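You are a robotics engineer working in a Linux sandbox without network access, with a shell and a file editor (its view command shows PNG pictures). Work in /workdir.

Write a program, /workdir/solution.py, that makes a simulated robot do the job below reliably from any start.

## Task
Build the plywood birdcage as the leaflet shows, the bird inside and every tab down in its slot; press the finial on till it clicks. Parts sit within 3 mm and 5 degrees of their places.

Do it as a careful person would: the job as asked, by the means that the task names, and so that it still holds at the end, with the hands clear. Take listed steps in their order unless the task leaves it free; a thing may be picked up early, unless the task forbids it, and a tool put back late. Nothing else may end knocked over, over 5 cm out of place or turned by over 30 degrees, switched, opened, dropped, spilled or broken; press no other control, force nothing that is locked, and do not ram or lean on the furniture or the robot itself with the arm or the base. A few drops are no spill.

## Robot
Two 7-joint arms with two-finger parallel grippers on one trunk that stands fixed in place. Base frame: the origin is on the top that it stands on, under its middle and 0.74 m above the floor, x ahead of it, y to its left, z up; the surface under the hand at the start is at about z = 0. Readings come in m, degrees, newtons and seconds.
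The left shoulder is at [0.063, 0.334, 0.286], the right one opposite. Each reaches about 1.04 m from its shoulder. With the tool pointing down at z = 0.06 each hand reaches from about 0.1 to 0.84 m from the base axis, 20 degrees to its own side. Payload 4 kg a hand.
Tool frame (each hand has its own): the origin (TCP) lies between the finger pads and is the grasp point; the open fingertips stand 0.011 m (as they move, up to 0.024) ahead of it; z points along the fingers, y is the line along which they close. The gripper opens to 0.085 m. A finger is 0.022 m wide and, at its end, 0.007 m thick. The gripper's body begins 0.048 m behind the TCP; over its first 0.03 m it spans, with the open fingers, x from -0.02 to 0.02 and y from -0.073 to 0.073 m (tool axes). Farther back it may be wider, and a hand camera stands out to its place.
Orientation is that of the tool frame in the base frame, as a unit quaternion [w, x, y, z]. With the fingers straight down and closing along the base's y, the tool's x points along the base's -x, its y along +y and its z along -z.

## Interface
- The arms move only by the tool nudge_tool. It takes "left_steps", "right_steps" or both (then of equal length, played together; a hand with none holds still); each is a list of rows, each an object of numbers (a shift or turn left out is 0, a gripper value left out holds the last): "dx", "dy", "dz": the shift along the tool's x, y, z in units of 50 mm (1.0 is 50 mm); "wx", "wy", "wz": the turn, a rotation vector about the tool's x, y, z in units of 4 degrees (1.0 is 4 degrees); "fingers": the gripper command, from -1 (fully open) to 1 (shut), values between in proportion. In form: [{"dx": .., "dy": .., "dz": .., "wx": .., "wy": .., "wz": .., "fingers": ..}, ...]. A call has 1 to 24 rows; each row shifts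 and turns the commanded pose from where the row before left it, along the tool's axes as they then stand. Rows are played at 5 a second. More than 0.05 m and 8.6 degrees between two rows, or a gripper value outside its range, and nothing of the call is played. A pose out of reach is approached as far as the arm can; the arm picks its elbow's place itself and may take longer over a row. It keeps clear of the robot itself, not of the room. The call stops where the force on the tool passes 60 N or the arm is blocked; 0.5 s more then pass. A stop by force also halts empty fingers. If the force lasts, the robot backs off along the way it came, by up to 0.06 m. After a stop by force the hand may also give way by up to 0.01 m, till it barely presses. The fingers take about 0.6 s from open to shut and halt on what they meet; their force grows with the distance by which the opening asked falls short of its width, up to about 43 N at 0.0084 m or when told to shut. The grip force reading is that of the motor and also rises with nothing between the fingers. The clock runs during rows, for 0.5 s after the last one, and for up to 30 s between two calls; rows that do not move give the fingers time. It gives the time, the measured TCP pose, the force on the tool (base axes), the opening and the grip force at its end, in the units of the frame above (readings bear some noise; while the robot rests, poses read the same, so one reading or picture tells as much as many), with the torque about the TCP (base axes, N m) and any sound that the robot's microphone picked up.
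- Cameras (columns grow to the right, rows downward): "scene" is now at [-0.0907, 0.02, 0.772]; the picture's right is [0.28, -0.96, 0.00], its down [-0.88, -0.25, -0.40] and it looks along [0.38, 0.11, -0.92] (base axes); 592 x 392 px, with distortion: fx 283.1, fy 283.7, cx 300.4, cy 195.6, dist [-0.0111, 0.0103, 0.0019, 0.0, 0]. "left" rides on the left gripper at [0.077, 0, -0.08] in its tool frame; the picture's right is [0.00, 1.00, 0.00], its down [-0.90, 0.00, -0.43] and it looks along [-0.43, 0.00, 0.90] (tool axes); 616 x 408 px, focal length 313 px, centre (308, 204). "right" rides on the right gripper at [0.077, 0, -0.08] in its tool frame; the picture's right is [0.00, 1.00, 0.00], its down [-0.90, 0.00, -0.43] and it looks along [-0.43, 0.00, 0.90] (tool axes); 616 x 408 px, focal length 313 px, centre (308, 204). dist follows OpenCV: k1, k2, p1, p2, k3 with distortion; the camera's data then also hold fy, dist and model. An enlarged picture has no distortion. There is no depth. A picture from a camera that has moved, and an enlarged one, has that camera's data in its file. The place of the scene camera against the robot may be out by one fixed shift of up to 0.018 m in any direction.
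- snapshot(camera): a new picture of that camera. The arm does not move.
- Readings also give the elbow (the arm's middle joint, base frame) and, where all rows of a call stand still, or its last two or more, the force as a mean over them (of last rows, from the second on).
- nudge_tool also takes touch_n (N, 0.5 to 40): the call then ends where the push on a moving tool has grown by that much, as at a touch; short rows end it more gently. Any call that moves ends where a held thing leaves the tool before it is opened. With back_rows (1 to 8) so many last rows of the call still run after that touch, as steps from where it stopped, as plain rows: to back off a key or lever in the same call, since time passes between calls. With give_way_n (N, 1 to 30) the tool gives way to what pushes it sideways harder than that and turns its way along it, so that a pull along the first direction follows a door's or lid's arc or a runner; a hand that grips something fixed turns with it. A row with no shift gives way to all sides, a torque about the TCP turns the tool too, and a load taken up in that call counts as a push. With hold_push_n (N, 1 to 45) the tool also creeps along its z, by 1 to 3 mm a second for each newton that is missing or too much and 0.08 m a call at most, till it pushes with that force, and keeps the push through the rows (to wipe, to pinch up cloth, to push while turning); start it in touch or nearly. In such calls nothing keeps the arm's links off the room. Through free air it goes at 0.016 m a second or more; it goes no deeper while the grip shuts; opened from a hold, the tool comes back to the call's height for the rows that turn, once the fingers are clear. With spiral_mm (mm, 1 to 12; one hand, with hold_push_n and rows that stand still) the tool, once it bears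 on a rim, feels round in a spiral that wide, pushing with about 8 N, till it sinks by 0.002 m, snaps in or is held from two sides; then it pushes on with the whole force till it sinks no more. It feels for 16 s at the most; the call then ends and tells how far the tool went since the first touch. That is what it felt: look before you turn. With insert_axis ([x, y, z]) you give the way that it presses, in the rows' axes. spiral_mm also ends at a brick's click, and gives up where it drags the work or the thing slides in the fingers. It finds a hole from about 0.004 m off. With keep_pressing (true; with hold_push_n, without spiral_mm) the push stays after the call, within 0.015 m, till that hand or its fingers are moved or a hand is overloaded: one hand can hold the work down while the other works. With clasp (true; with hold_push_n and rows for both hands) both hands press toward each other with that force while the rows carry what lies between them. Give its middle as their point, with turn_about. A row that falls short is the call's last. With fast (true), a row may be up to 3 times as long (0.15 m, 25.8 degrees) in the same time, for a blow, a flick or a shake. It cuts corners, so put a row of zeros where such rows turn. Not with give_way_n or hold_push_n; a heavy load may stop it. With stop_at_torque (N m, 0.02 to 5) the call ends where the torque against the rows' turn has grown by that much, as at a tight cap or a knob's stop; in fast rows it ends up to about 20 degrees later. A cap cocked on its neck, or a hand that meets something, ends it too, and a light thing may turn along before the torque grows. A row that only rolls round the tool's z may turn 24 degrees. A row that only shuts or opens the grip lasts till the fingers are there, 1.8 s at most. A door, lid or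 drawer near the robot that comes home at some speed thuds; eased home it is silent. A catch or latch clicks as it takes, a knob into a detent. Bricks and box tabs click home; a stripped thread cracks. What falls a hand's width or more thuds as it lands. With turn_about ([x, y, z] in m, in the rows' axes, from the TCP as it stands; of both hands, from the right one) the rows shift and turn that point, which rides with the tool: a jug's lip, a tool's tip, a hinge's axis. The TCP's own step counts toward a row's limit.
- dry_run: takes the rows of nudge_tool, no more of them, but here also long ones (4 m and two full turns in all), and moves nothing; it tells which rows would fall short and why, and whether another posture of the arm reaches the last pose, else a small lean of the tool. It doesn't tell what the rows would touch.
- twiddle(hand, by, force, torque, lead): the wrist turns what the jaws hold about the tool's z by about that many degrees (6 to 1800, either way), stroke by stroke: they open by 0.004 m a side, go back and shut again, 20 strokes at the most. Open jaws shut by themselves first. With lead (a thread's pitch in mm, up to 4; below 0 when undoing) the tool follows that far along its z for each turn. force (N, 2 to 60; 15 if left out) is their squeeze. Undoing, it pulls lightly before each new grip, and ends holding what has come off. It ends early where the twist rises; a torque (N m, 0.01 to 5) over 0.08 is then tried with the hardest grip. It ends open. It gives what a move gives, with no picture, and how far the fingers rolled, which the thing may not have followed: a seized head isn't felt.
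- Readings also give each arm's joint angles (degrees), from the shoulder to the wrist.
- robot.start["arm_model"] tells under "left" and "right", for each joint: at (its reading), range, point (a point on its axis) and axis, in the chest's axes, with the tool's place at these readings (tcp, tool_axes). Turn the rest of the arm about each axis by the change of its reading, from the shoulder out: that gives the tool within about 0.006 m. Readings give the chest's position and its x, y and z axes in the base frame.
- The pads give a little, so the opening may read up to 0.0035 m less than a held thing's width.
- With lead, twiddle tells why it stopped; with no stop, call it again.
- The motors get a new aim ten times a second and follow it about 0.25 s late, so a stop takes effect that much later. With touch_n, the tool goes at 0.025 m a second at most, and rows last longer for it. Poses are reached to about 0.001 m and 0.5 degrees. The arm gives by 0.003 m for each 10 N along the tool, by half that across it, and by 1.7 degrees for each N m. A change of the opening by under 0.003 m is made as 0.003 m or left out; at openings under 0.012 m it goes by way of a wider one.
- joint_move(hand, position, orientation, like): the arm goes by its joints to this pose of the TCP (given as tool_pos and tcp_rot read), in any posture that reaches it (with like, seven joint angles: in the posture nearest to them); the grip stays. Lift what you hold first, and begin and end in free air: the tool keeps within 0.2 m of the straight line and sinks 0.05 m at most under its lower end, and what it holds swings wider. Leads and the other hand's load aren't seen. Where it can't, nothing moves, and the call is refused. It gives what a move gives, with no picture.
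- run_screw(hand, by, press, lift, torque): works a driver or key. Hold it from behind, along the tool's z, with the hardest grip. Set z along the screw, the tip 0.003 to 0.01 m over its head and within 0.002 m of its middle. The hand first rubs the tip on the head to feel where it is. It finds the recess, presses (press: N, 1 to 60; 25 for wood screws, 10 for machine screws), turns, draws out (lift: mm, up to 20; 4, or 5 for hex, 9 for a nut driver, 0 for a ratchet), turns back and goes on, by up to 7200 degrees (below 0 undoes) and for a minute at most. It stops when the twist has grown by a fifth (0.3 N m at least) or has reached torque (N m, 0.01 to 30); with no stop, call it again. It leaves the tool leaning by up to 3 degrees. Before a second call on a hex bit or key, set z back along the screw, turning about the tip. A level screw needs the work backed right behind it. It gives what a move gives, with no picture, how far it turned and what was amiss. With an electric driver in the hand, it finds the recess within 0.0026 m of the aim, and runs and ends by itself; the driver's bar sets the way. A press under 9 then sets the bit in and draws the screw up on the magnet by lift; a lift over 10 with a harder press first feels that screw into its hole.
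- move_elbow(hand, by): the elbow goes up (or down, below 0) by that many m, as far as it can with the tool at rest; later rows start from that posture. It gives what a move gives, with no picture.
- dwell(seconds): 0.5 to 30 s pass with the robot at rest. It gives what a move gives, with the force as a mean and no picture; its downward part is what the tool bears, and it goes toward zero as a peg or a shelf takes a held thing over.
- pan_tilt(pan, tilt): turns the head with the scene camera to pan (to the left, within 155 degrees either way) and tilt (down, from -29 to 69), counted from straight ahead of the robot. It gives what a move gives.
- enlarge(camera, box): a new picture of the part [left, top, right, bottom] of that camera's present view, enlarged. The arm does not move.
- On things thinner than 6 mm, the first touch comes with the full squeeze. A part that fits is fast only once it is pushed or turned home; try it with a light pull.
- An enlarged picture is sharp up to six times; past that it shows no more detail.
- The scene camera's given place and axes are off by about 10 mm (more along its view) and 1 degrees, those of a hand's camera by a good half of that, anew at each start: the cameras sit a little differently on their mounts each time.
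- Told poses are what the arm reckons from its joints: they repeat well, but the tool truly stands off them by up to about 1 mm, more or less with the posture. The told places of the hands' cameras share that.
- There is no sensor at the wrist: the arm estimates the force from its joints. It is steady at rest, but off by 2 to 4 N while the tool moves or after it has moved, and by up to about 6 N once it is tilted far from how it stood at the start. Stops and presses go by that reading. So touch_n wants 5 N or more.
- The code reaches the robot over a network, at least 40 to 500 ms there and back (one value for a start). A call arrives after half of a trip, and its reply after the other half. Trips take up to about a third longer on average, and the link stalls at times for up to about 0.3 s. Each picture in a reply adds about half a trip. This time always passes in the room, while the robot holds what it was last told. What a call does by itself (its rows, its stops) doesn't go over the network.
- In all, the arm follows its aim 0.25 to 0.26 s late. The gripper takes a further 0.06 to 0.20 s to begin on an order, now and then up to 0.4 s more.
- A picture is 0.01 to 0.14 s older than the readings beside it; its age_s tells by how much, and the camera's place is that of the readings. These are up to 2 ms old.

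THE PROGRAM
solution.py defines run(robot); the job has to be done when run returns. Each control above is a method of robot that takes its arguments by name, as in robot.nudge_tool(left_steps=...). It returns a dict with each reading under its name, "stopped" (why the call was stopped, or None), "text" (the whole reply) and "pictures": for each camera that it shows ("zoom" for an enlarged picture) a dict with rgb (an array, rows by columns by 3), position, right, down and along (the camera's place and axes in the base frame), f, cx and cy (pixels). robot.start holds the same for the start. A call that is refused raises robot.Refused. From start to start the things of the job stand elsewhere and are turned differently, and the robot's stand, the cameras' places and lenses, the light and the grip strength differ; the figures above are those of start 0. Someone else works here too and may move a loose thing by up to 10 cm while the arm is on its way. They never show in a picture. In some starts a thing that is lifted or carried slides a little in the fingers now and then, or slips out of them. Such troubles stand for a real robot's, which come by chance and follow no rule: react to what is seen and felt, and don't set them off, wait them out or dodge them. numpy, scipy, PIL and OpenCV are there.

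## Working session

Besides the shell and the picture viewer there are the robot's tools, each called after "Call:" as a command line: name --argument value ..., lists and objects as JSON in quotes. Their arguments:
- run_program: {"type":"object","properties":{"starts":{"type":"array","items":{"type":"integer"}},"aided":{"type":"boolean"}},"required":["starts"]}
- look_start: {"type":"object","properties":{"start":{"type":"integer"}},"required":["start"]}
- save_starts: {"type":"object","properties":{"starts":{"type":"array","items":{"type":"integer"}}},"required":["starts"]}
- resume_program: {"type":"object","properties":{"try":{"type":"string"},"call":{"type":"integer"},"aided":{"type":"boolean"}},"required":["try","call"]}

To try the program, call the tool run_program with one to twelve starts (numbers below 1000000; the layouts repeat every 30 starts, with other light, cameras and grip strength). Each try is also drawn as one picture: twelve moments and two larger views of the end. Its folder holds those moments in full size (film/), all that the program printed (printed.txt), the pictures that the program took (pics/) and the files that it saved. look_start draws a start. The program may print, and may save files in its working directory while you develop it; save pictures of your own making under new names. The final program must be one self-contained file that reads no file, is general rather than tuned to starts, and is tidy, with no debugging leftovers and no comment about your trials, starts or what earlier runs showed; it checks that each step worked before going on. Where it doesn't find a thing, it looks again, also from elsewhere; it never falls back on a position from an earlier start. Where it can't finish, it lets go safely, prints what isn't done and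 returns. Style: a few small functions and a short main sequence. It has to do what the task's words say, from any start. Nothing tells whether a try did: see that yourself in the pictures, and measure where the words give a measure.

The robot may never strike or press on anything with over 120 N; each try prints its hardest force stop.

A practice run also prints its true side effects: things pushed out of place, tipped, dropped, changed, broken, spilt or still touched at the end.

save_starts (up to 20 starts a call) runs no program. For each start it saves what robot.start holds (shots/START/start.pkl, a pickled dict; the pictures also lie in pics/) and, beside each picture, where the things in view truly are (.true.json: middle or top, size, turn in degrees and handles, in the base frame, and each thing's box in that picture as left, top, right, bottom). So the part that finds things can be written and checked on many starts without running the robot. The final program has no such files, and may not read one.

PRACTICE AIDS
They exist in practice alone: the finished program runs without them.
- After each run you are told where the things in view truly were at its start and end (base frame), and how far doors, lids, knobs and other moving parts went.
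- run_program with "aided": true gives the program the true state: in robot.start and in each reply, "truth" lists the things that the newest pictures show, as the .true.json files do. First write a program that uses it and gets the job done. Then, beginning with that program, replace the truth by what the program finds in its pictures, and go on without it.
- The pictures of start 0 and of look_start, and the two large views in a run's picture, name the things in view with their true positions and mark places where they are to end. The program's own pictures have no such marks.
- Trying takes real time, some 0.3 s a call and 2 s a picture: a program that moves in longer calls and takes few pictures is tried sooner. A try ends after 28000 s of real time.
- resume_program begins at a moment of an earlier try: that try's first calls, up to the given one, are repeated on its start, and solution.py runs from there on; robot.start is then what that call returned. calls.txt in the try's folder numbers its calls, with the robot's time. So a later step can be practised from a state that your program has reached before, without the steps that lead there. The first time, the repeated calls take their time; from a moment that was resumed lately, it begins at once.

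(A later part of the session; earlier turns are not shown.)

```bash
cd /workdir && cat dev/s3.py
```

```text
# ---------------------------------------------------------------- finding things

REGION = np.array([(x, y, 0) for x in (0.08, 0.66) for y in (-0.42, 0.48)])     # where the hands can work
BASES = ("plinth", "stand", "board")


def tint(pic, first, second):
    """By how much one colour channel outweighs another, taking the table as grey."""
    rgb = cv2.GaussianBlur(pic.rgb, (0, 0), 0.7) / pic.grey + 0.03
    return (rgb[..., first] - rgb[..., second]) / (rgb[..., first] + rgb[..., second])


def patches(pic, mask, z):
    """The patches of a mask as rectangles at the level z: pose (long side along y) and area."""
    for contour in cv2.findContours(mask.astype(np.uint8), cv2.RETR_EXTERNAL, cv2.CHAIN_APPROX_NONE)[0]:
        middle, (w, h), angle = cv2.minAreaRect(pic.on_plane(contour[:, 0], z)[:, :2].astype(np.float32))
        yield shift(*middle) @ turn(z=angle + 90 * (w > h)), w * h


def best_of(thing, guesses, judge):
    """Puts the thing at each guess, lets `judge` improve and rate it, and keeps the best. Returns its rating."""
    best = 0.0, thing.pose
    for guess in guesses:
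        thing.pose = guess
        best = max(best, (judge(), thing.pose), key=lambda entry: entry[0])
    rating, thing.pose = best
    return rating


def spot_base(cell, pic, base):
    """Finds the plinth, the stand or the board anywhere in an overview."""
    def judge():
        scan(pic, cell.things, base, spread(35, 35, rz=45 if base.name == "plinth" else 12), 5 * MM)
        return scan(pic, cell.things, base, spread(5, 5, rz=4), 2 * MM)
    wood = cv2.morphologyEx((np.abs(tint(pic, 0, 2)) > 0.14).astype(np.uint8), cv2.MORPH_OPEN, np.ones((5, 5)))
    area, before = np.prod((base.shape.high - base.shape.low)[:2]), base.pose
    places = [T for T, size in patches(pic, wood, 0.015) if 0.7 * area < size]
    if base.name == "plinth":
        guesses = [T @ turn(z=90 * round(heading((inv(T) @ before)[:, 0]) / 90)) for T in places]
    else:
        guesses = [T @ turn(z=a) for T in places for a in (0, 180)]
    if best_of(base, guesses, judge) < 0.4:
        base.pose = before
        raise Trouble(f"the {base.name} was not found")


def locate(cell, pic, base, span, wanted=None, frame=None):
    """Finds a base that stands within `span` of where it was believed. Returns the share of its edges found."""
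    base.pose = level(base.pose)
    if span > 2 * MM:
        scan(pic, cell.things, base, spread(span / MM, span / MM, rz=min(20, span / MM / 3)), min(5 * MM, span / 5),
             wanted=wanted)
    return fit(pic, cell.things, base, spread(3, 3, 0.3, 0.03, 0.03, 2), min(4 * MM, span / 2), frame, wanted)


def survey(cell):
    """Sets up the kit as it is laid out, and finds it."""
    plinth, stand, board = (cell.add(name, None, shift(x=-1) @ turn(z=-90)) for name in BASES)
    walls = [cell.add("side" if k else "door", stand, shift(0, -0.09 + 0.06 * k, 0.018)) for k in range(4)]
    on_board = [cell.add(name, board, shift(*np.array(place) * MM)) for name, place in (
        ("bird", (-25, 7.5, 14)), ("roof frame", (0, -82.5, 22)),
        ("slotted arch", (0, 62.5, 14)), ("spiked arch", (0, 122.5, 14)))]
    pic = cell.overview(REGION)
    for base in (board, stand, plinth):
        spot_base(cell, pic, base)
    return plinth, walls, *on_board


def calibrate(cell, hand, plinth):
    """Works out where the hand's camera really sits, from views of the plinth from all round."""
    def misfit(x):
        true = shift(*x[6:8]) @ level(plinth.pose) @ turn(z=x[8] / DEG)
        errors = [amount(inv(true @ shift(z=0.018)) @ told @ motion(x[:6]) @ seen @ shift(z=0.018)) for told, seen in views]
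        return np.r_[(errors / spread(1, 1, 1, 0.4, 0.4, 0.4)).ravel(), x[:6] / spread(40, 40, 40, 8, 8, 8)]

    def viewpoint(yaw):
        return shift(*plinth.pose[:2, 3], 0.17) @ turn(z=yaw) @ DOWN @ shift(x=0.025)
    yaws = np.arange(0, 360, 10)
    angles, margin = hand.arm.solve([viewpoint(yaw) for yaw in yaws])
    views, usable = [], np.flatnonzero(margin > 3 * DEG)
    hand.travel(raised(viewpoint(yaws[usable[np.abs(angles[usable, 6] + 135 * DEG).argmin()]])))
    if locate(cell, hand.look(), plinth, 0.11) < 0.2:
        raise Trouble("the plinth is not where it was")
    for wrist in np.radians([-135, -45, 45, 135]):
        hand.travel(viewpoint(yaws[usable[np.abs(angles[usable, 6] - wrist).argmin()]]), lift=False)
        pic = hand.look(plinth.extent(20 * MM))
        scan(pic, cell.things, plinth, spread(25, 25, 15, rz=3), 3 * MM)
        if min(fit(pic, cell.things, plinth, spread(20, 20, 20, 2, 2, 2), reach) for reach in (5 * MM, 2 * MM)) > 0.5:
            views.append((pic.told, inv(pic.pose) @ plinth.pose))
        plinth.pose = level(plinth.pose)
    result = least_squares(misfit, np.zeros(9), x_scale=MM)
    if len(views) < 3 or np.abs(result.fun).max() > 2:
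        raise Trouble(f"the {hand.side} camera's views of the plinth disagree")
    hand.correction = motion(result.x[:6])
    plinth.pose = shift(*result.x[6:8]) @ plinth.pose @ turn(z=result.x[8] / DEG)


def map_clutter(cell, pic):
    """Heights of whatever else stands on the table, as a grid of points. A strange thing is taken to
    be no steeper than a leaning leaflet."""
    x, y = np.meshgrid(np.arange(0, 0.75, 3 * MM), np.arange(-0.5, 0.55, 3 * MM))
    pixels = pic.pixels(apply(inv(pic.pose), np.dstack([x, y, 0 * x])))
    shade = np.log(cv2.GaussianBlur(pic.rgb.mean(2), (0, 0), 1) + 10)
    plain = cv2.erode((np.hypot(*np.gradient(shade)) < 0.018).astype(np.uint8), np.ones((3, 3)))
    labels = cv2.connectedComponents(plain, connectivity=4)[1]
    table = labels == np.bincount(labels[plain > 0]).argmax()
    known = cv2.dilate(((render(pic, cell.things)[1] > 0) | (tint(pic, 1, 2) > 0.5)).astype(np.uint8), np.ones((9, 9)))
    free = sample(cv2.dilate((table | (known > 0)).astype(np.uint8), np.ones((7, 7))), pixels, cv2.INTER_NEAREST)
    depth = cv2.distanceTransform(1 - free, cv2.DIST_L2, 5) * 3 * MM
    cell.clutter = np.dstack([x, y, np.where(depth > 0, 0.016 + 1.3 * depth, 0)]).reshape(-1, 3)


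def clutter_height(cell, places):
    return cell.clutter[cKDTree(cell.clutter[:, :2]).query(places[..., :2])[1], 2]


def ground(cell, place):
    """The height of the table, or of the base that stands at this place."""
    for base in cell.things:
        if base.name in BASES and (np.abs(apply(inv(base.pose), place)[:2]) < base.shape.high[:2]).all():
            return base.shape.high[2]
    return 0.0


def lying_finial(cell, place, yaw=0.0):
    return shift(*place[:2], ground(cell, place) + 0.0078) @ turn(z=yaw) @ turn(y=103) @ shift(z=-0.014)


def locate_finial(cell, pic, finial, span):
    """Finds the lying finial within `span` of where it was believed. Returns the share of its edges found."""
    def middle():
        return apply(finial.pose, np.array([0, 0, 0.014]))

    def judge():
        return scan(pic, cell.things, finial, spread(5, 5, rz=25), 1 * MM, shift(*middle()))
    if span > 10 * MM:
        places = [T[:3, 3] for T, size in patches(pic, tint(pic, 1, 2) > 0.5, ground(cell, middle()) + 0.009)
                  if 150e-6 < size < 1200e-6 and norm(T[:2, 3] - middle()[:2]) < span]
        if best_of(finial, [lying_finial(cell, p, yaw) for p in places for yaw in range(0, 360, 45)], judge) < 0.5:
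            return 0.0
    elif judge() < 0.5:
        return 0.0
    frame = shift(*middle()) @ turn(z=heading(finial.pose[:, 2]))
    return fit(pic, cell.things, finial, spread(3, 3, 0.1, 0, 1, 10), 1.5 * MM, frame)


def spot_finial(cell, finial):
    """Finds the finial anywhere on the table; the leaflet's drawings of it lie in the clutter."""
    pic = cell.overview(REGION)
    map_clutter(cell, pic)
    places = [T[:3, 3] for T, size in patches(pic, tint(pic, 1, 2) > 0.5, 0.009) if 100e-6 < size < 1200e-6]
    ring = np.c_[disc(0.03), np.zeros(12)]
    for place in sorted(places, key=lambda p: clutter_height(cell, p + ring).min()):
        finial.pose = lying_finial(cell, place)
        if locate_finial(cell, cell.overview(finial.extent(0.03)), finial, 0.025) > 0.5:
            return
    raise Trouble("the finial was not found")


# ---------------------------------------------------------------- handling the parts

@dataclass
class Handling:
    """How a kind of part is held and put in. Lengths are in millimetres, in the part's frame."""
    grips: list                 # tool poses, the best first
    width: float                # between the fingers
    turns: tuple                # degrees about the upright by which the seated part looks the same
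    pegs: list                  # the points that enter the seat first
    play: tuple                 # how far they may be off, along x and y
    depth: float                # how far the part then sinks
    clear: float                # the height at which it is clear of its seat
    aside: tuple = (0, 0, 0)    # where the tool goes, in its own frame, to see the seat past the part


def pinches(places, leans):
    return [shift(x * MM, 0, z * MM) @ turn(y=lean) @ turn(z=flip) @ DOWN
            for lean in leans for x, z in places for flip in (0, 180)]


WALL = Handling(pinches([(0, 87)], (0, 12, -12, 24, -24)), 4, (0, 180), [(-21, 0, -13), (21, 0, -13)], (0.9, 0.2), 13, 13)
ARCH_PEGS = [(-41.5, 0, -5), (41.5, 0, -5)]
HANDLING = {
    "bird": Handling(pinches([(0, 58)], (0, 12, -12)), 6, (0,), [(0, 0, -9)], (0.4, 0.4), 9, 9),
    "door": WALL,
    "side": WALL,
    "roof frame": Handling([turn(z=a) @ shift(0, 0.04, 0.0185) @ turn(z=flip) @ DOWN
                            for a in (0, 90, 180, 270) for flip in (0, 180)], 28, (0, 90, 180, 270),
                           np.c_[np.vstack(fourfold(np.array([(20, 42)]))), np.zeros(4)], (0.35, 0.35), 7, 7, (0, 110, 0)),
    "slotted arch": Handling(pinches([(0, 52)], (0, 12, -12)), 4, (0, 180), ARCH_PEGS, (0.8, 0.25), 5, 5),
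    "spiked arch": Handling(pinches([(18, 46), (-18, 46)], (0,)), 4, (0, 180), ARCH_PEGS, (0.8, 0.25), 5, 20),
    "finial": Handling([shift(z=0.0125) @ turn(y=90 + pitch) @ turn(z=180) @ shift(z=(deep - 23.8) * MM)
                        for pitch, deep in ((-4, 5.2), (-13, 6.5), (4, 3.8))], 18, range(0, 360, 10),
                       [(0, 0, 0)], (0.4, 0.4), 9, 9, (0, 0, -110)),
}


@dataclass
class Job:
    """A part, and its seat on another."""
    part: Thing
    base: Thing
    seat: np.ndarray

    @property
    def how(self):
        return HANDLING[self.part.name]

    def goal(self, height=0.0):
        return shift(z=height * MM) @ self.base.pose @ self.seat


def hand_balls(gap):
    """Balls (x, y, z, radius) in the tool's frame that fill the fingers, the body, the camera and the wrist."""
    g, tip = gap / 2 / MM, fingertip(gap) / MM
    finger = [(x, g + 3.5, tip - z, 3.5) for x in (-7.5, 0, 7.5) for z in (3.5, 10)]
    finger += [(0, g + 7, tip - 18, 10), (0, g + 11, tip - 34, 13), (0, g + 20, tip - 55, 17), (0, 50, -63, 22)]
    half = finger + [(0, 20, -63, 22), (77, 28, -88, 23)]
    wrist = [(77, 0, -88, 23)] + [(0, 0, z, 48) for z in range(-115, -330, -40)]
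    return np.array(half + [(x, -y, z, r) for x, y, z, r in half] + wrist) * MM


def room(cell, poses, gap, part):
    """For each tool pose, the least distance of the hand's balls from other things, in radii."""
    balls = hand_balls(gap)
    centres = np.array([apply(T, balls[:, :3]) for T in poses])
    distance = centres[..., 2]
    for thing in cell.things[len(cell.hands):]:
        local, shape = apply(inv(thing.pose), centres), thing.shape
        if thing.name in BASES:
            distance = np.minimum(distance, norm(local - local.clip(shape.low, shape.high), axis=2))
        elif thing is not part:
            distance = np.minimum(distance, shape.tree.query(local, distance_upper_bound=0.08)[0])
    if part.base is None:
        above = cKDTree(cell.clutter).query(centres)[0] * (centres[..., 2] > clutter_height(cell, centres))
        distance = np.minimum(distance, np.maximum(above, 0.9 * balls[:, 3]))
    return (distance / balls[:, 3]).min(1)


def merit(cell, hand, poses, gap, part, aside=np.eye(4)):
    """How well a hand reaches each tool pose and the way there: 1 at best, below 0 where it can't."""
    reach = np.min([hand.arm.solve([change(T) for T in poses])[1] for change in (
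        lambda T: T, raised, lambda T: raised(T @ aside), lambda T: T @ aside)], 0)
    return np.minimum(np.minimum((reach - 3 * DEG) / (15 * DEG), (room(cell, poses, gap, part) - 0.85) / 0.3), 1)


def view_offset(job, grip):
    """The tool's way aside; across the fingers it leads to the side where the part sticks out."""
    x, y, z = np.array(job.how.aside) * MM
    return shift(x, y * np.sign(inv(grip)[1, 3]), z)


def plan(cell, job, avoid):
    """The hand, the grip and the turn of the seat that suit best, other than those to avoid."""
    how, options = job.how, []
    gap = (how.width + 14) * MM
    for hand in cell.hands:
        taking = merit(cell, hand, [job.part.pose @ grip for grip in how.grips], gap, job.part)
        for k, grip in enumerate(how.grips):
            if taking[k] > 0:
                placing = merit(cell, hand, [job.goal() @ turn(z=a) @ grip for a in how.turns], gap, job.part,
                                view_offset(job, grip))
                bonus = 0.1 * (hand is cell.working) - 0.3 * k / len(how.grips) - 0.5 * avoid.count((hand, k))
                options += [(min(taking[k], m) + 0.1 * m + bonus, hand, k, a) for m, a in zip(placing, how.turns) if m > 0]
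    if not options:
        raise Trouble(f"no hand can take the {job.part.name} and put it in")
    _, hand, k, a = max(options, key=lambda option: option[0])
    avoid.append((hand, k))
    job.seat = job.seat @ turn(z=a)
    return hand, how.grips[k]


def sight(cell, hand, part, span):
    """Looks for a part that is not held, with whatever it stands on."""
    pic = hand.look(None if span > 0.05 else part.extent(30 * MM))
    if part.name == "finial" and part.base is None:
        share = locate_finial(cell, pic, part, span)
    else:
        share = locate(cell, pic, part.root, span)
    if share < 0.45:
        raise Trouble(f"the {part.root.name} is not where it was")
    return pic


def pick(cell, hand, part, grip):
    """Finds the part, grips it and lifts it."""
    how = HANDLING[part.name]
    cell.use(hand)
    hand.fingers((how.width + 14) * MM)
    hand.travel(raised(part.pose @ grip))
    sight(cell, hand, part, 0.12)
    hand.travel(raised(part.pose @ grip))
    hand.go(shift(z=0.045) @ part.pose @ grip)
    pic = sight(cell, hand, part, 6 * MM)
    if part.base and fit(pic, cell.things, part, spread(0.5, 0.5, 0.3, 0.5, 0.5, 0.5), 1.5 * MM) < 0.4:
        raise Trouble(f"the {part.name} is not in its place")
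    hand.go(shift(z=0.04) @ part.pose @ grip, within=1.2 * MM)
    hand.go(part.pose @ grip, step=8 * MM, touch_n=8)
    hand.fingers(0)
    if not -3.5 < hand.gap / MM - how.width < 1.5:
        raise Trouble(f"the {part.name} was missed")
    part.put(hand.tool, hand.pose @ motion(amount(inv(hand.pose) @ part.pose @ grip) * [1, 0, 1, 0, 1, 0]) @ inv(grip))
    hand.go(shift(z=0.02) @ hand.pose, step=8 * MM)


def check_grip(cell, pic, hand, part, slide):
    """Measures how the part sits in the fingers; it may have slid by up to `slide` millimetres."""
    if hand.gap / MM < HANDLING[part.name].width - 3.5:
        raise Trouble(f"the {part.name} has slipped out")
    scan(pic, cell.things, part, spread(slide / 2, 0, slide, ry=slide / 2), 0.5 * MM, hand.pose)
    fit(pic, cell.things, part, spread(0.5, 0.2, 0.5, 0.2, 0.5, 0.2), 0.8 * MM, hand.pose)


def settle(hand, job, height, offset=(0, 0)):
    """Brings the held part's pegs over their seat. The arm moves in steps of about a millimetre, so
    this tries neighbouring steps till one is near enough."""
    pegs, play = np.array(job.how.pegs) * MM, np.array(job.how.play) * MM
    goal = job.goal(height) @ shift(*np.array(offset) * MM)
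    for k in range(14):
        error = inv(goal) @ job.part.pose
        miss, twist = apply(error, pegs) - pegs, amount(error)[3:]
        if (np.abs(miss[:, :2]) < play * (1 + 0.12 * k)).all() and abs(miss[:, 2].mean()) < 1.2 * MM and norm(twist) < 0.8 * DEG:
            return
        back = np.r_[-miss.mean(0), -twist * (np.abs(twist) > 0.3 * DEG)]
        if norm(back[:3]) < 1.2 * MM:
            back[:3] = 0.7 * back[:3] + np.r_[0.6 * play * (np.cos(2.4 * k), np.sin(2.4 * k)), 0]
        about = goal @ shift(*pegs.mean(0) + miss.mean(0))
        if hand.move(about @ motion(back) @ inv(about) @ hand.pose, step=5 * MM, touch_n=6):
            return


def sight_seat(cell, hand, job, span, slide):
    """Measures the seat and the held part in one picture."""
    near = [t for t in cell.things if t.rides_on(job.base)]
    pic = hand.look(np.vstack([job.base.extent(span), job.part.extent(slide * MM)]))
    before, share = job.base.root.pose, locate(cell, pic, job.base.root, span, near)
    if share < 0.45:
        job.base.root.pose = before
    check_grip(cell, pic, hand, job.part, slide)
    return share


def insert(cell, hand, job, grip):
    """Carries the held part to its seat, lines it up and lets it down."""
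    part, how, aside = job.part, job.how, view_offset(job, grip)

    def over(height):
        outward = 4 * MM * unit(np.r_[job.goal()[:2, 3] - job.base.root.pose[:2, 3], 0]) * (part.name in ("door", "side"))
        return shift(*outward) @ job.goal(height) @ inv(part.local)
    hand.travel(raised(over(0) @ aside))
    pic = sight(cell, hand, job.base, 0.12)
    hand.travel(raised(over(how.clear + 14) @ aside))
    hand.go(over(how.clear + 14) @ aside, step=0.02)
    if sight_seat(cell, hand, job, 6 * MM, 10) < 0.45:
        raise Trouble(f"the {job.base.root.name} is not where it was")
    hand.go(over(how.clear + 12), step=0.02)
    if how.clear > how.depth:
        settle(hand, job, how.clear + 3)
    for offset in [(0, 0), (0, 0), (0, 0.6), (0, -0.6), (0.7, 0), (-0.7, 0)]:
        settle(hand, job, how.depth + 3, offset)
        if part.name != "finial":
            sight_seat(cell, hand, job, 2 * MM, 7)
            settle(hand, job, how.depth + 3, offset)
        hand.move(shift(z=-(how.depth + 8) * MM) @ hand.pose, step=2.5 * MM, touch_n=30 if part.name == "finial" else 7)
        if (inv(job.goal()) @ part.pose)[2, 3] < 0.4 * how.depth * MM:
            return
        hand.move(shift(z=3 * MM) @ hand.pose)
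    raise Trouble(f"the {part.name} does not go in")


def let_go(cell, hand, job):
    """Opens the fingers, rises and checks from aside that the part sits as it should."""
    part, how = job.part, job.how
    hand.fingers((how.width + 14) * MM)
    part.put(job.base, job.goal())
    hand.go(shift(z=0.05) @ hand.pose, step=0.02)
    views = [hand.pose @ shift(0, 0, -0.1)] if part.name == "finial" else [
        shift(z=0.02) @ hand.pose @ shift(y=y) for y in (-0.07, 0.07)]
    hand.go(shift(z=0.02) @ hand.pose, views[hand.arm.solve(views)[1].argmax()])
    pic = hand.look(np.vstack([job.base.extent(8 * MM), part.extent(12 * MM)]))
    locate(cell, pic, part.root, 4 * MM, [t for t in cell.things if t.rides_on(job.base) and t is not part])
    scan(pic, cell.things, part, spread(z=how.depth), 0.5 * MM)
    share = fit(pic, cell.things, part, spread(0.3, 0.2, 1, 0.7, 0.7, 3 if part.name == "bird" else 0.3), 1.5 * MM)
    error = amount(inv(job.goal()) @ part.pose)
    if share < 0.4 or abs(error[2]) > 1.5 * MM or norm(error[3:]) > 3 * DEG:
        raise Trouble(f"the {part.name} does not sit right")


def do(cell, job):
    avoid = []
    hand, grip = plan(cell, job, avoid)
    pick(cell, hand, job.part, grip)
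    insert(cell, hand, job, grip)
    let_go(cell, hand, job)


def prepare(cell):
    plinth, walls, bird, roof, slotted, spiked = survey(cell)
    seen = plinth.pose
    for hand in cell.hands:
        cell.use(hand)
        calibrate(cell, hand, plinth)
    cell.correction = shift(*(plinth.pose - seen)[:3, 3])
    for base in (walls[0].base, bird.base):
        base.pose = cell.correction @ base.pose
    return [Job(bird, plinth, shift(z=0.018)),
            *(Job(wall, plinth, turn(z=a) @ shift(0, -0.042, 0.018)) for wall, a in zip(walls, (0, 90, 270, 180))),
            Job(roof, plinth, shift(z=0.108)), Job(slotted, roof, shift(z=0.006)),
            Job(spiked, roof, shift(z=0.006) @ turn(z=90)), Job(cell.add("finial", None, shift(x=-1)), spiked, shift(z=0.048))]
```

```bash
cd /workdir && cat dev/hook.py dev/main.py; grep -v "joints allow" runs/015_start2/log.txt | tail -n 130 | cut -c1-220
```

```text
# ================================================================ development hooks (not in the final program)
import sys as _sys, pickle as _pickle, time as _time, os as _os, copyreg as _copyreg
_LOG = open('log.txt', 'w', buffering=1) if 'OFFLINE' not in globals() else _sys.stdout
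_S = dict(calls=0, pic=0, cell=None, clock=0, truth=None, depth=0, ov={})
def _log(*a): print('%3d %5.0f' % (_S['calls'], _S['clock']), '  ' * _S['depth'], *a, file=_LOG)
def _v(v): return '[' + ' '.join('%.2f' % x for x in v) + ']'
def _a(T): return _v(amount(T) / spread(1, 1, 1, 1, 1, 1))
def _p(T): return _v(np.r_[T[:3, 3] * 1000, Rotation.from_matrix(T[:3, :3]).as_euler('xyz', degrees=True)])
def _overlay(pic, things, wanted):
    im = np.clip(pic.rgb[..., ::-1], 0, 255).astype(np.uint8).copy() if pic.n not in _S['ov'] else _S['ov'][pic.n]
    pts, along, step = visible_edges(pic, things, wanted)
    if len(pts):
        at, across = edge_pixels(pic, apply(inv(pic.pose), pts), along @ pic.pose[:3, :3])
        for u, o in zip(at, find_edges(pic, at, across, step, 2.5)):
            cv2.circle(im, (int(u[0]*16), int(u[1]*16)), 10, (0,255,0) if abs(o) < 1.2 else (0,0,255), -1, cv2.LINE_AA, 4)
    _S['ov'] = {pic.n: im}
    cv2.imwrite('ov%03d.jpg' % pic.n, im)
_call = Cell.call
def _call2(self, control, **kw):
    _S['calls'] += 1; _S['cell'] = self
    r = _call(self, control, **kw)
    _S['clock'] = r.get('clock', _S['clock']); _S['truth'] = r.get('truth', _S['truth'])
    extra = [l for l in r['text'].split('\n') if not l.startswith(('left_', 'right_', 'clock', 'chest', 'head pan'))] if control != 'enlarge' else []
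    if extra: _log('!', control, ' | '.join(l[:110] for l in extra), [r.get(h + '_contact_force') for h in ('left', 'right') if h + '_steps' in kw], [k for k in r if k.startswith('sound')])
    return r
Cell.call = _call2
_picture = Cell.picture
def _picture2(self, *a):
    pic = _picture(self, *a); pic.n = _S['calls']; cv2.imwrite('ov%03d.jpg' % pic.n, pic.rgb[..., ::-1]); return pic
Cell.picture = _picture2
def _dump(pic, things, thing, name):
    if getattr(pic, 'dumped', 0) < 4:
        pic.dumped = getattr(pic, 'dumped', 0) + 1; cv2.imwrite('raw%03d.png' % pic.n, pic.rgb[..., ::-1]) if pic.dumped == 1 else 0
        _pickle.dump(dict(pic={k: v for k, v in pic.__dict__.items() if k != 'rgb'}, thing=things.index(thing), gaps=[h.gap for h in _S['cell'].hands],
                          things=[(t.name, things.index(t.base) if t.base else None, t.local) for t in things]), open('st%03d_%d.pkl' % (pic.n, pic.dumped), 'wb'))
_scan, _fit = scan, fit
def scan(pic, things, thing, span, tolerance, frame=None, wanted=None):
    _dump(pic, things, thing, 'scan'); b = thing.pose; r = _scan(pic, things, thing, span, tolerance, frame, wanted)
    if not _S.get('quiet'): _log('scan', thing.name, '%.2f' % r, _a(inv(b) @ thing.pose))
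    return r
def fit(pic, things, thing, slack, reach=2 * MM, frame=None, wanted=None):
    _dump(pic, things, thing, 'fit'); b = thing.pose; r = _fit(pic, things, thing, slack, reach, frame, wanted)
    if not _S.get('quiet'):
        _log('fit ', thing.name, '%.2f' % r, _a(inv(b) @ thing.pose), '->', _p(thing.pose)); _overlay(pic, things, wanted or [t for t in things if t.rides_on(thing)])
    return r
_best_of = best_of
def best_of(thing, guesses, judge):
    q = _S.get('quiet'); _S['quiet'] = 1; r = _best_of(thing, guesses, judge); _S['quiet'] = q; _log('best', thing.name, len(guesses), '%.2f' % r, _p(thing.pose)); return r
_NAMES = {'door': 'cage door', 'side': 'cage side', 'bird': 'yellow bird', 'finial': 'yellow finial', 'plinth': 'cage plinth'}
def _truth(part):
    L = [t for t in _S['truth'] or [] if t['name'] == _NAMES.get(part.name, part.name)]
    if not L: return ''
    c = apply(part.pose, (part.shape.low + part.shape.high) / 2); t = min(L, key=lambda t: norm(t['centre'] - c))
    return 'TRUE %s-est %s yaw %s tilt %s' % (part.name, _v((t['centre'] - c) * 1000), t.get('yaw'), t.get('tilt'))
def _wrap(name, after=None):
    if name not in globals(): return
    f = globals()[name]
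    def g(*a, **k):
        _log(name, *[x.name if isinstance(x, Thing) else x.part.name if isinstance(x, Job) else x.side if isinstance(x, Hand) else x for x in a if isinstance(x, (Thing, Job, Hand, int, float, tuple))])
        _S['depth'] += 1; c = _S['calls']
        try: r = f(*a, **k)
        except Trouble as e: _log('TROUBLE', e); raise
        finally: _S['depth'] -= 1
        if after: _log('  =', after(r, *a), 'calls', _S['calls'] - c)
        return r
    globals()[name] = g
_wrap('calibrate', lambda r, cell, hand, pl: _a(hand.correction) + _p(pl.pose) + _truth(pl))
_wrap('plan', lambda r, cell, job, *a: r[0].side + ' grip ' + _p(r[1]) + ' seat ' + _p(job.seat))
_wrap('pick', lambda r, cell, hand, part, grip: 'gap %s inhand %s J %s %s' % (hand.gap, _a(part.local @ grip), np.degrees(hand.angles).round().tolist(), _truth(part)))
_wrap('settle', lambda r, hand, job, height, *a: _a(inv(job.goal(height)) @ job.part.pose))
_wrap('check_grip', lambda r, cell, pic, hand, part, *a: _truth(part))
_wrap('insert', lambda r, cell, hand, job, grip: _a(inv(job.goal()) @ job.part.pose) + ' J %s ' % np.degrees(hand.angles).round().tolist() + _truth(job.part))
_wrap('let_go', lambda r, cell, hand, job: _a(inv(job.goal()) @ job.part.pose) + _truth(job.part))
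for _n in ('spot_finial', 'recover', 'relay', 'press', 'hand_over', 'find_fallen', 'inspect'): _wrap(_n)

def _save(cell, jobs, k):
    T = cell.things; ix = lambda t: T.index(t) if t else None
    _pickle.dump(dict(calls=_S['calls'], k=k, things=[(t.name, ix(t.base), t.local) for t in T], jobs=[(ix(j.part), ix(j.base), j.seat) for j in jobs],
                      start=_S['start'], corr=[h.correction for h in cell.hands], scene=cell.correction, clutter=cell.clutter,
                      working=cell.hands.index(cell.working)), open('job%d.pkl' % k, 'wb'))
    _log('SAVED job', k, 'at call', _S['calls'])
def _load(robot, path):
    d = _pickle.load(open(path, 'rb')); now = robot.start
    class R: start = d['start']
    cell = Cell(R); cell.robot = robot; _S.update(calls=d['calls'], start=d['start'], cell=cell)
    cell.reply = now if 'left_tool_pos' in now else robot.dwell(seconds=0.5)
    for h, c in zip(cell.hands, d['corr']): h.correction = c; h.update()
    for name, b, local in d['things'][2:]: cell.add(name, None, local)
    for t, (name, b, local) in zip(cell.things, d['things']): t.base = None if b is None else cell.things[b]
    cell.correction, cell.clutter, cell.working = d['scene'], d['clutter'], cell.hands[d['working']]
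    return cell, [Job(cell.things[p], cell.things[b], s) for p, b, s in d['jobs']], d['k']


def run(robot):
    if RESUME:
        cell, jobs, first = _load(robot, RESUME)
    else:
        _S['start'] = robot.start
        cell, first = Cell(robot), 0
        jobs = prepare(cell)
        if first <= k < LAST:
            _save(cell, jobs, k)
            if job.part.name == "finial":
                spot_finial(cell, job.part)
            do(cell, job)
    _save(cell, jobs, min(LAST, 9))
 14    36    fit  plinth 0.98 [-0.00 0.00 -0.00 0.01 -0.00 -0.00] -> [248.05 88.56 3.03 0.53 -0.13 -80.63]
 16    40    scan plinth 0.87 [2.78 2.78 9.00 0.00 0.00 0.00]
 16    40    fit  plinth 0.91 [0.41 2.66 -5.70 -0.24 -0.52 -0.02] -> [253.94 86.30 3.30 -0.24 -0.52 -80.65]
 16    40    fit  plinth 0.91 [0.00 0.00 -0.00 0.00 -0.01 -0.00] -> [253.94 86.30 3.29 -0.24 -0.53 -80.65]
 16    40    = [-7.30 -4.46 1.42 0.01 1.02 -0.92][250.25 84.50 0.00 0.00 0.00 -79.38]TRUE plinth-est [-1.25 0.50 -0.00] yaw -171.0 tilt 0 calls 10
 17    47  calibrate right plinth
 19    52    scan plinth 0.87 [-10.00 -10.00 0.00 0.00 0.00 -0.00]
 19    52    fit  plinth 0.98 [-3.39 0.60 -1.37 0.00 -0.01 -0.79] -> [238.54 95.92 -1.37 0.00 -0.01 -80.17]
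 21    53    scan plinth 0.91 [0.00 0.00 -3.00 0.00 0.00 0.00]
 21    53    fit  plinth 0.97 [-0.07 0.22 0.98 -0.62 0.36 0.08] -> [238.75 96.03 -3.39 -0.61 0.35 -80.09]
 21    53    fit  plinth 0.98 [-0.00 -0.00 -0.00 -0.01 0.00 -0.00] -> [238.75 96.03 -3.40 -0.62 0.35 -80.09]
 23    58    scan plinth 0.91 [19.44 -5.56 -3.00 0.00 0.00 -0.00]
 23    58    fit  plinth 0.96 [-0.80 0.34 0.02 -0.34 -0.64 -0.01] -> [236.82 76.76 -2.98 -0.34 -0.64 -80.10]
 23    58    fit  plinth 0.96 [0.00 -0.00 -0.00 -0.00 -0.01 0.00] -> [236.81 76.76 -2.99 -0.34 -0.65 -80.10]
 25    62    scan plinth 0.86 [5.56 19.44 -3.00 0.00 0.00 -0.00]
 25    62    fit  plinth 0.93 [0.12 -0.07 -0.37 0.70 -0.20 0.05] -> [256.87 74.50 -3.37 0.70 -0.20 -80.05]
 25    62    fit  plinth 0.93 [0.00 0.00 -0.00 0.01 -0.00 0.00] -> [256.88 74.50 -3.37 0.70 -0.20 -80.05]
 27    66    scan plinth 0.83 [-19.44 2.78 0.00 0.00 0.00 0.00]
 27    66    fit  plinth 0.89 [0.32 2.24 -3.39 0.15 0.60 0.02] -> [258.51 94.20 -3.39 0.15 0.60 -80.02]
 27    66    fit  plinth 0.89 [-0.00 0.00 -0.00 0.00 0.01 0.00] -> [258.51 94.20 -3.40 0.15 0.60 -80.02]
 27    66    = [-3.26 -8.57 -8.61 0.37 -0.25 -0.84][247.74 85.42 0.00 0.00 0.00 -79.41]TRUE plinth-est [1.26 -0.42 -0.00] yaw -171.0 tilt 0 calls 10
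 27    66  SAVED job 0 at call 27
 27    66  plan bird
 27    66    = right grip [0.00 0.00 58.00 180.00 0.00 180.00] seat [0.00 0.00 18.00 0.00 0.00 0.00] calls 0
 27    66  pick right bird
 30    74    scan board 0.70 [0.00 -5.00 0.00 0.00 0.00 -0.00]
 30    74    fit  board 0.71 [4.82 0.55 0.36 -0.02 -0.01 0.48] -> [290.11 -89.97 0.36 -0.02 -0.01 -86.61]
 33    77    scan board 0.73 [-1.20 1.20 0.00 0.00 0.00 0.00]
 33    77    fit  board 0.76 [0.04 -0.55 0.86 -0.09 -0.02 -0.08] -> [290.69 -88.78 0.86 -0.09 -0.03 -86.70]
 33    77    fit  bird 0.86 [0.06 0.17 0.03 0.06 -0.02 0.05] -> [296.93 -63.43 14.87 -0.03 -0.04 -86.65]
 38    84    = gap 0.0061 inhand [-0.48 0.00 0.04 0.00 0.04 0.00] J [9.0, 40.0, -58.0, 119.0, 48.0, 48.0, -3.0] TRUE bird-est [-0.30 -0.95 -3.46] yaw -87.0 tilt 1 calls 11
 38    84  insert right bird
 40    86    scan plinth 0.85 [-0.00 0.00 0.00 0.00 0.00 -0.00]
 40    86    fit  plinth 0.90 [0.04 -0.93 -0.16 -0.00 0.00 -0.01] -> [246.83 85.21 -0.16 -0.00 0.00 -79.42]
 42    89    scan plinth 0.78 [0.00 1.20 0.00 0.00 0.00 -0.00]
 42    89    fit  plinth 0.90 [-0.42 -0.30 -0.01 -0.00 -0.00 0.00] -> [247.63 85.78 -0.01 -0.00 -0.00 -79.42]
 42    89    check_grip right bird 10
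 42    89      scan bird 0.28 [3.03 0.00 -3.95 -0.00 -2.00 -0.00]
 42    89      fit  bird 0.43 [-0.43 0.75 -0.18 0.10 0.33 -0.22] -> [248.18 82.35 36.85 0.22 -1.79 -79.52]
 42    89      = TRUE bird-est [1.27 -0.25 0.70] yaw -79.0 tilt 1 calls 0
 44    91    settle right bird 12 (0, 0)
 45    92      = [-0.04 -0.05 -0.02 0.08 -0.16 -0.25] calls 1
 46    92    fit  plinth 0.87 [0.22 0.15 -0.18 -0.00 -0.01 0.00] -> [247.82 85.59 -0.18 -0.00 -0.01 -79.42]
 46    92    check_grip right bird 7
 46    92      scan bird 0.42 [-1.91 -0.00 1.52 -0.00 0.87 -0.00]
 46    92      fit  bird 0.39 [-0.46 0.22 0.05 0.11 0.45 0.02] -> [245.83 88.08 31.41 0.18 1.06 -79.55]
 46    92      = TRUE bird-est [1.37 -1.73 -0.92] yaw -79.0 tilt 2 calls 0
 46    92    settle right bird 12 (0, 0)
 50    95      = [0.38 0.15 0.30 -0.24 0.07 -0.23] calls 4
 51    97    = [-0.15 0.11 1.00 -0.07 0.05 -0.23] J [32.0, 50.0, -55.0, 101.0, 49.0, 56.0, -7.0] TRUE bird-est [-0.74 -1.89 -0.32] yaw -79.0 tilt 1 calls 13
 51    97  let_go right bird
 55   101    scan plinth 0.65 [-1.60 -1.60 0.00 0.00 0.00 -0.00]
 55   101    fit  plinth 0.77 [0.10 0.43 -0.59 -0.01 -0.01 0.09] -> [246.40 86.85 -0.59 -0.01 -0.01 -79.32]
 55   101    scan bird 0.74 [0.00 -0.00 0.50 -0.00 -0.00 0.00]
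 55   101    fit  bird 0.92 [0.05 -0.24 0.64 0.03 -0.83 1.04] -> [246.17 86.75 18.56 0.02 -0.84 -78.28]
 55   101    = [0.05 -0.24 1.14 0.03 -0.83 1.04]TRUE bird-est [1.14 -2.25 -0.04] yaw -79.0 tilt 0 calls 4
 55   101  SAVED job 1 at call 55
 55   101  plan door
 55   101    = right grip [0.00 0.00 87.00 180.00 -12.00 180.00] seat [0.00 -42.00 18.00 0.00 0.00 0.00] calls 0
 55   101  pick right door
 58   106    scan stand 0.77 [-5.00 5.00 0.00 0.00 0.00 -0.00]
 58   106    fit  stand 0.86 [0.54 -0.62 1.16 -0.01 -0.02 0.07] -> [336.08 283.90 1.16 -0.01 -0.02 -97.07]
 61   109    scan stand 0.83 [0.00 1.20 0.00 0.00 0.00 0.00]
 61   109    fit  stand 0.88 [0.06 -0.08 0.59 -0.01 -0.09 -0.02] -> [337.18 283.71 0.59 -0.01 -0.09 -97.09]
 61   109    fit  door 0.85 [0.24 -0.00 -0.04 0.13 -0.31 -0.10] -> [247.84 294.61 18.57 0.12 -0.40 -97.19]
 66   115    = gap 0.0042 inhand [0.06 -0.00 0.05 0.00 -0.18 0.00] J [50.0, 58.0, -51.0, 68.0, 46.0, 62.0, -17.0] TRUE door-est [-0.26 -0.91 -0.86] yaw -97.0 tilt 0 calls 11
 66   115  insert right door
 68   118    scan plinth 0.86 [-0.00 0.00 0.00 0.00 0.00 -0.00]
 68   118    fit  plinth 0.96 [0.75 0.10 0.11 -0.01 0.00 -0.17] -> [246.64 86.13 0.11 -0.01 0.00 -79.49]
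 70   121    scan plinth 0.82 [0.00 -0.00 0.00 0.00 0.00 -0.00]
 70   121    fit  plinth 0.92 [-0.26 0.08 0.13 0.03 0.00 0.20] -> [246.67 86.40 0.13 0.03 0.00 -79.29]
 70   121    check_grip right door 10
 70   121      scan door 0.65 [-0.58 0.00 7.82 0.00 -1.54 0.00]
 70   121      fit  door 0.60 [1.21 0.39 -0.17 0.07 -0.59 -0.28] -> [200.97 77.70 52.34 0.22 -2.11 -79.62]
 70   121      = TRUE door-est [2.47 -2.19 -8.31] yaw -79.0 tilt 0 calls 0
 72   123    settle right door 16 (0, 0)
 73   124      = [-0.08 -1.83 5.98 0.31 0.03 0.27] calls 1
 74   124    fit  plinth 0.91 [-0.52 0.00 0.84 0.03 -0.00 -0.12] -> [246.58 86.91 0.84 0.03 -0.00 -79.41]
 74   124    check_grip right door 7
 74   124      scan door 0.63 [0.32 -0.01 -7.06 0.00 -0.78 0.00]
 74   124      fit  door 0.48 [0.72 -0.05 0.02 -0.11 -0.10 -0.02] -> [202.24 77.29 33.16 0.24 -0.90 -79.11]
 74   124      = TRUE door-est [2.05 -1.90 -1.15] yaw -79.0 tilt 2 calls 0
 74   124    settle right door 16 (0, 0)
 77   126      = [0.07 -0.08 0.06 0.18 -0.10 0.29] calls 3
 79   128    settle right door 16 (0, 0)
 80   129      = [0.68 -0.09 0.46 0.18 -0.10 0.29] calls 1
 81   129    fit  plinth 0.92 [0.32 0.53 0.86 0.03 0.00 -0.05] -> [247.16 86.70 0.86 0.03 0.00 -79.46]
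 81   129    check_grip right door 7
 81   129      scan door 0.68 [-1.32 -0.01 0.62 -0.01 2.33 0.00]
 81   129      fit  door 0.48 [0.17 0.05 -0.21 -0.06 0.01 0.15] -> [204.32 79.33 35.73 0.17 2.24 -79.01]
 81   129      = TRUE door-est [1.49 -1.70 -1.69] yaw -79.0 tilt 3 calls 0
 81   129    settle right door 16 (0, 0)
 82   130      = [-0.83 0.24 -0.82 -0.22 0.21 0.02] calls 1
 84   132    settle right door 16 (0, 0.6)
 92   138      = [-0.80 0.94 0.18 -0.22 0.21 0.02] calls 8
 93   138    fit  plinth 0.87 [0.33 -0.44 0.27 0.04 0.00 0.16] -> [246.79 86.30 0.27 0.04 0.00 -79.29]
 93   138    check_grip right door 7
 93   138      scan door 0.63 [0.27 0.00 -1.09 0.00 -0.00 -0.00]
 93   138      fit  door 0.62 [-0.32 -0.25 -0.02 -0.15 0.24 -0.10] -> [204.79 79.93 33.83 -0.35 0.46 -79.57]
 93   138      = TRUE door-est [1.89 -1.65 -0.83] yaw -79.0 tilt 1 calls 0
 93   138    settle right door 16 (0, 0.6)
 97   142      = [-0.04 0.62 -0.03 0.16 -0.01 -0.24] calls 4
 99   144    settle right door 16 (0, -0.6)
100   145      = [-0.18 -0.68 -0.43 0.16 -0.01 -0.24] calls 1
101   145    fit  plinth 0.87 [-0.13 0.21 0.30 0.03 -0.00 0.65] -> [246.97 86.46 0.30 0.03 -0.00 -78.64]
101   145    check_grip right door 7
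101   145      scan door 0.69 [0.00 0.00 0.00 -0.00 0.00 -0.00]
101   145      fit  door 0.55 [0.31 0.28 -0.15 0.11 -0.14 0.04] -> [203.46 78.31 33.52 0.32 -0.13 -79.50]
101   145      = TRUE door-est [1.78 -1.35 -0.52] yaw -79.0 tilt 0 calls 0
101   145    settle right door 16 (0, -0.6)
103   147      = [0.05 -0.50 0.19 0.38 -0.14 0.14] calls 2
105   149    settle right door 16 (0.7, 0)
106   150      = [0.09 0.06 0.08 0.22 -0.13 0.15] calls 1
107   150    fit  plinth 0.88 [0.01 -0.46 0.13 0.03 0.00 0.25] -> [246.52 86.37 0.13 0.03 0.00 -78.39]
107   150    check_grip right door 7
107   150      scan door 0.69 [-0.00 0.00 0.00 0.00 -0.00 -0.00]
107   150      fit  door 0.63 [-0.05 0.17 0.06 0.19 0.02 0.07] -> [204.68 78.11 34.39 0.43 -0.12 -78.43]
107   150      = TRUE door-est [1.64 -1.14 -0.39] yaw -78.0 tilt 0 calls 0
107   150    settle right door 16 (0.7, 0)
109   152      = [1.07 -0.21 -0.00 -0.07 -0.07 0.02] calls 2
111   154    settle right door 16 (-0.7, 0)
116   158      = [-1.58 -0.12 -0.30 0.15 -0.17 -0.16] calls 5
117   158    fit  plinth 0.89 [0.07 -0.30 0.07 0.03 -0.00 0.10] -> [246.24 86.24 0.07 0.03 -0.00 -78.30]
117   158    check_grip right door 7
117   158      scan door 0.66 [0.00 0.00 -0.00 -0.00 0.00 0.00]
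117   158      fit  door 0.57 [0.05 -0.04 -0.11 -0.06 -0.05 0.07] -> [203.15 79.31 33.73 0.09 -0.21 -78.54]
117   158      = TRUE door-est [1.95 -1.45 -0.73] yaw -78.0 tilt 0 calls 0
117   158    settle right door 16 (-0.7, 0)
119   160      = [-0.65 0.13 -0.54 0.08 -0.21 -0.19] calls 2
121   162    TROUBLE the door does not go in
```

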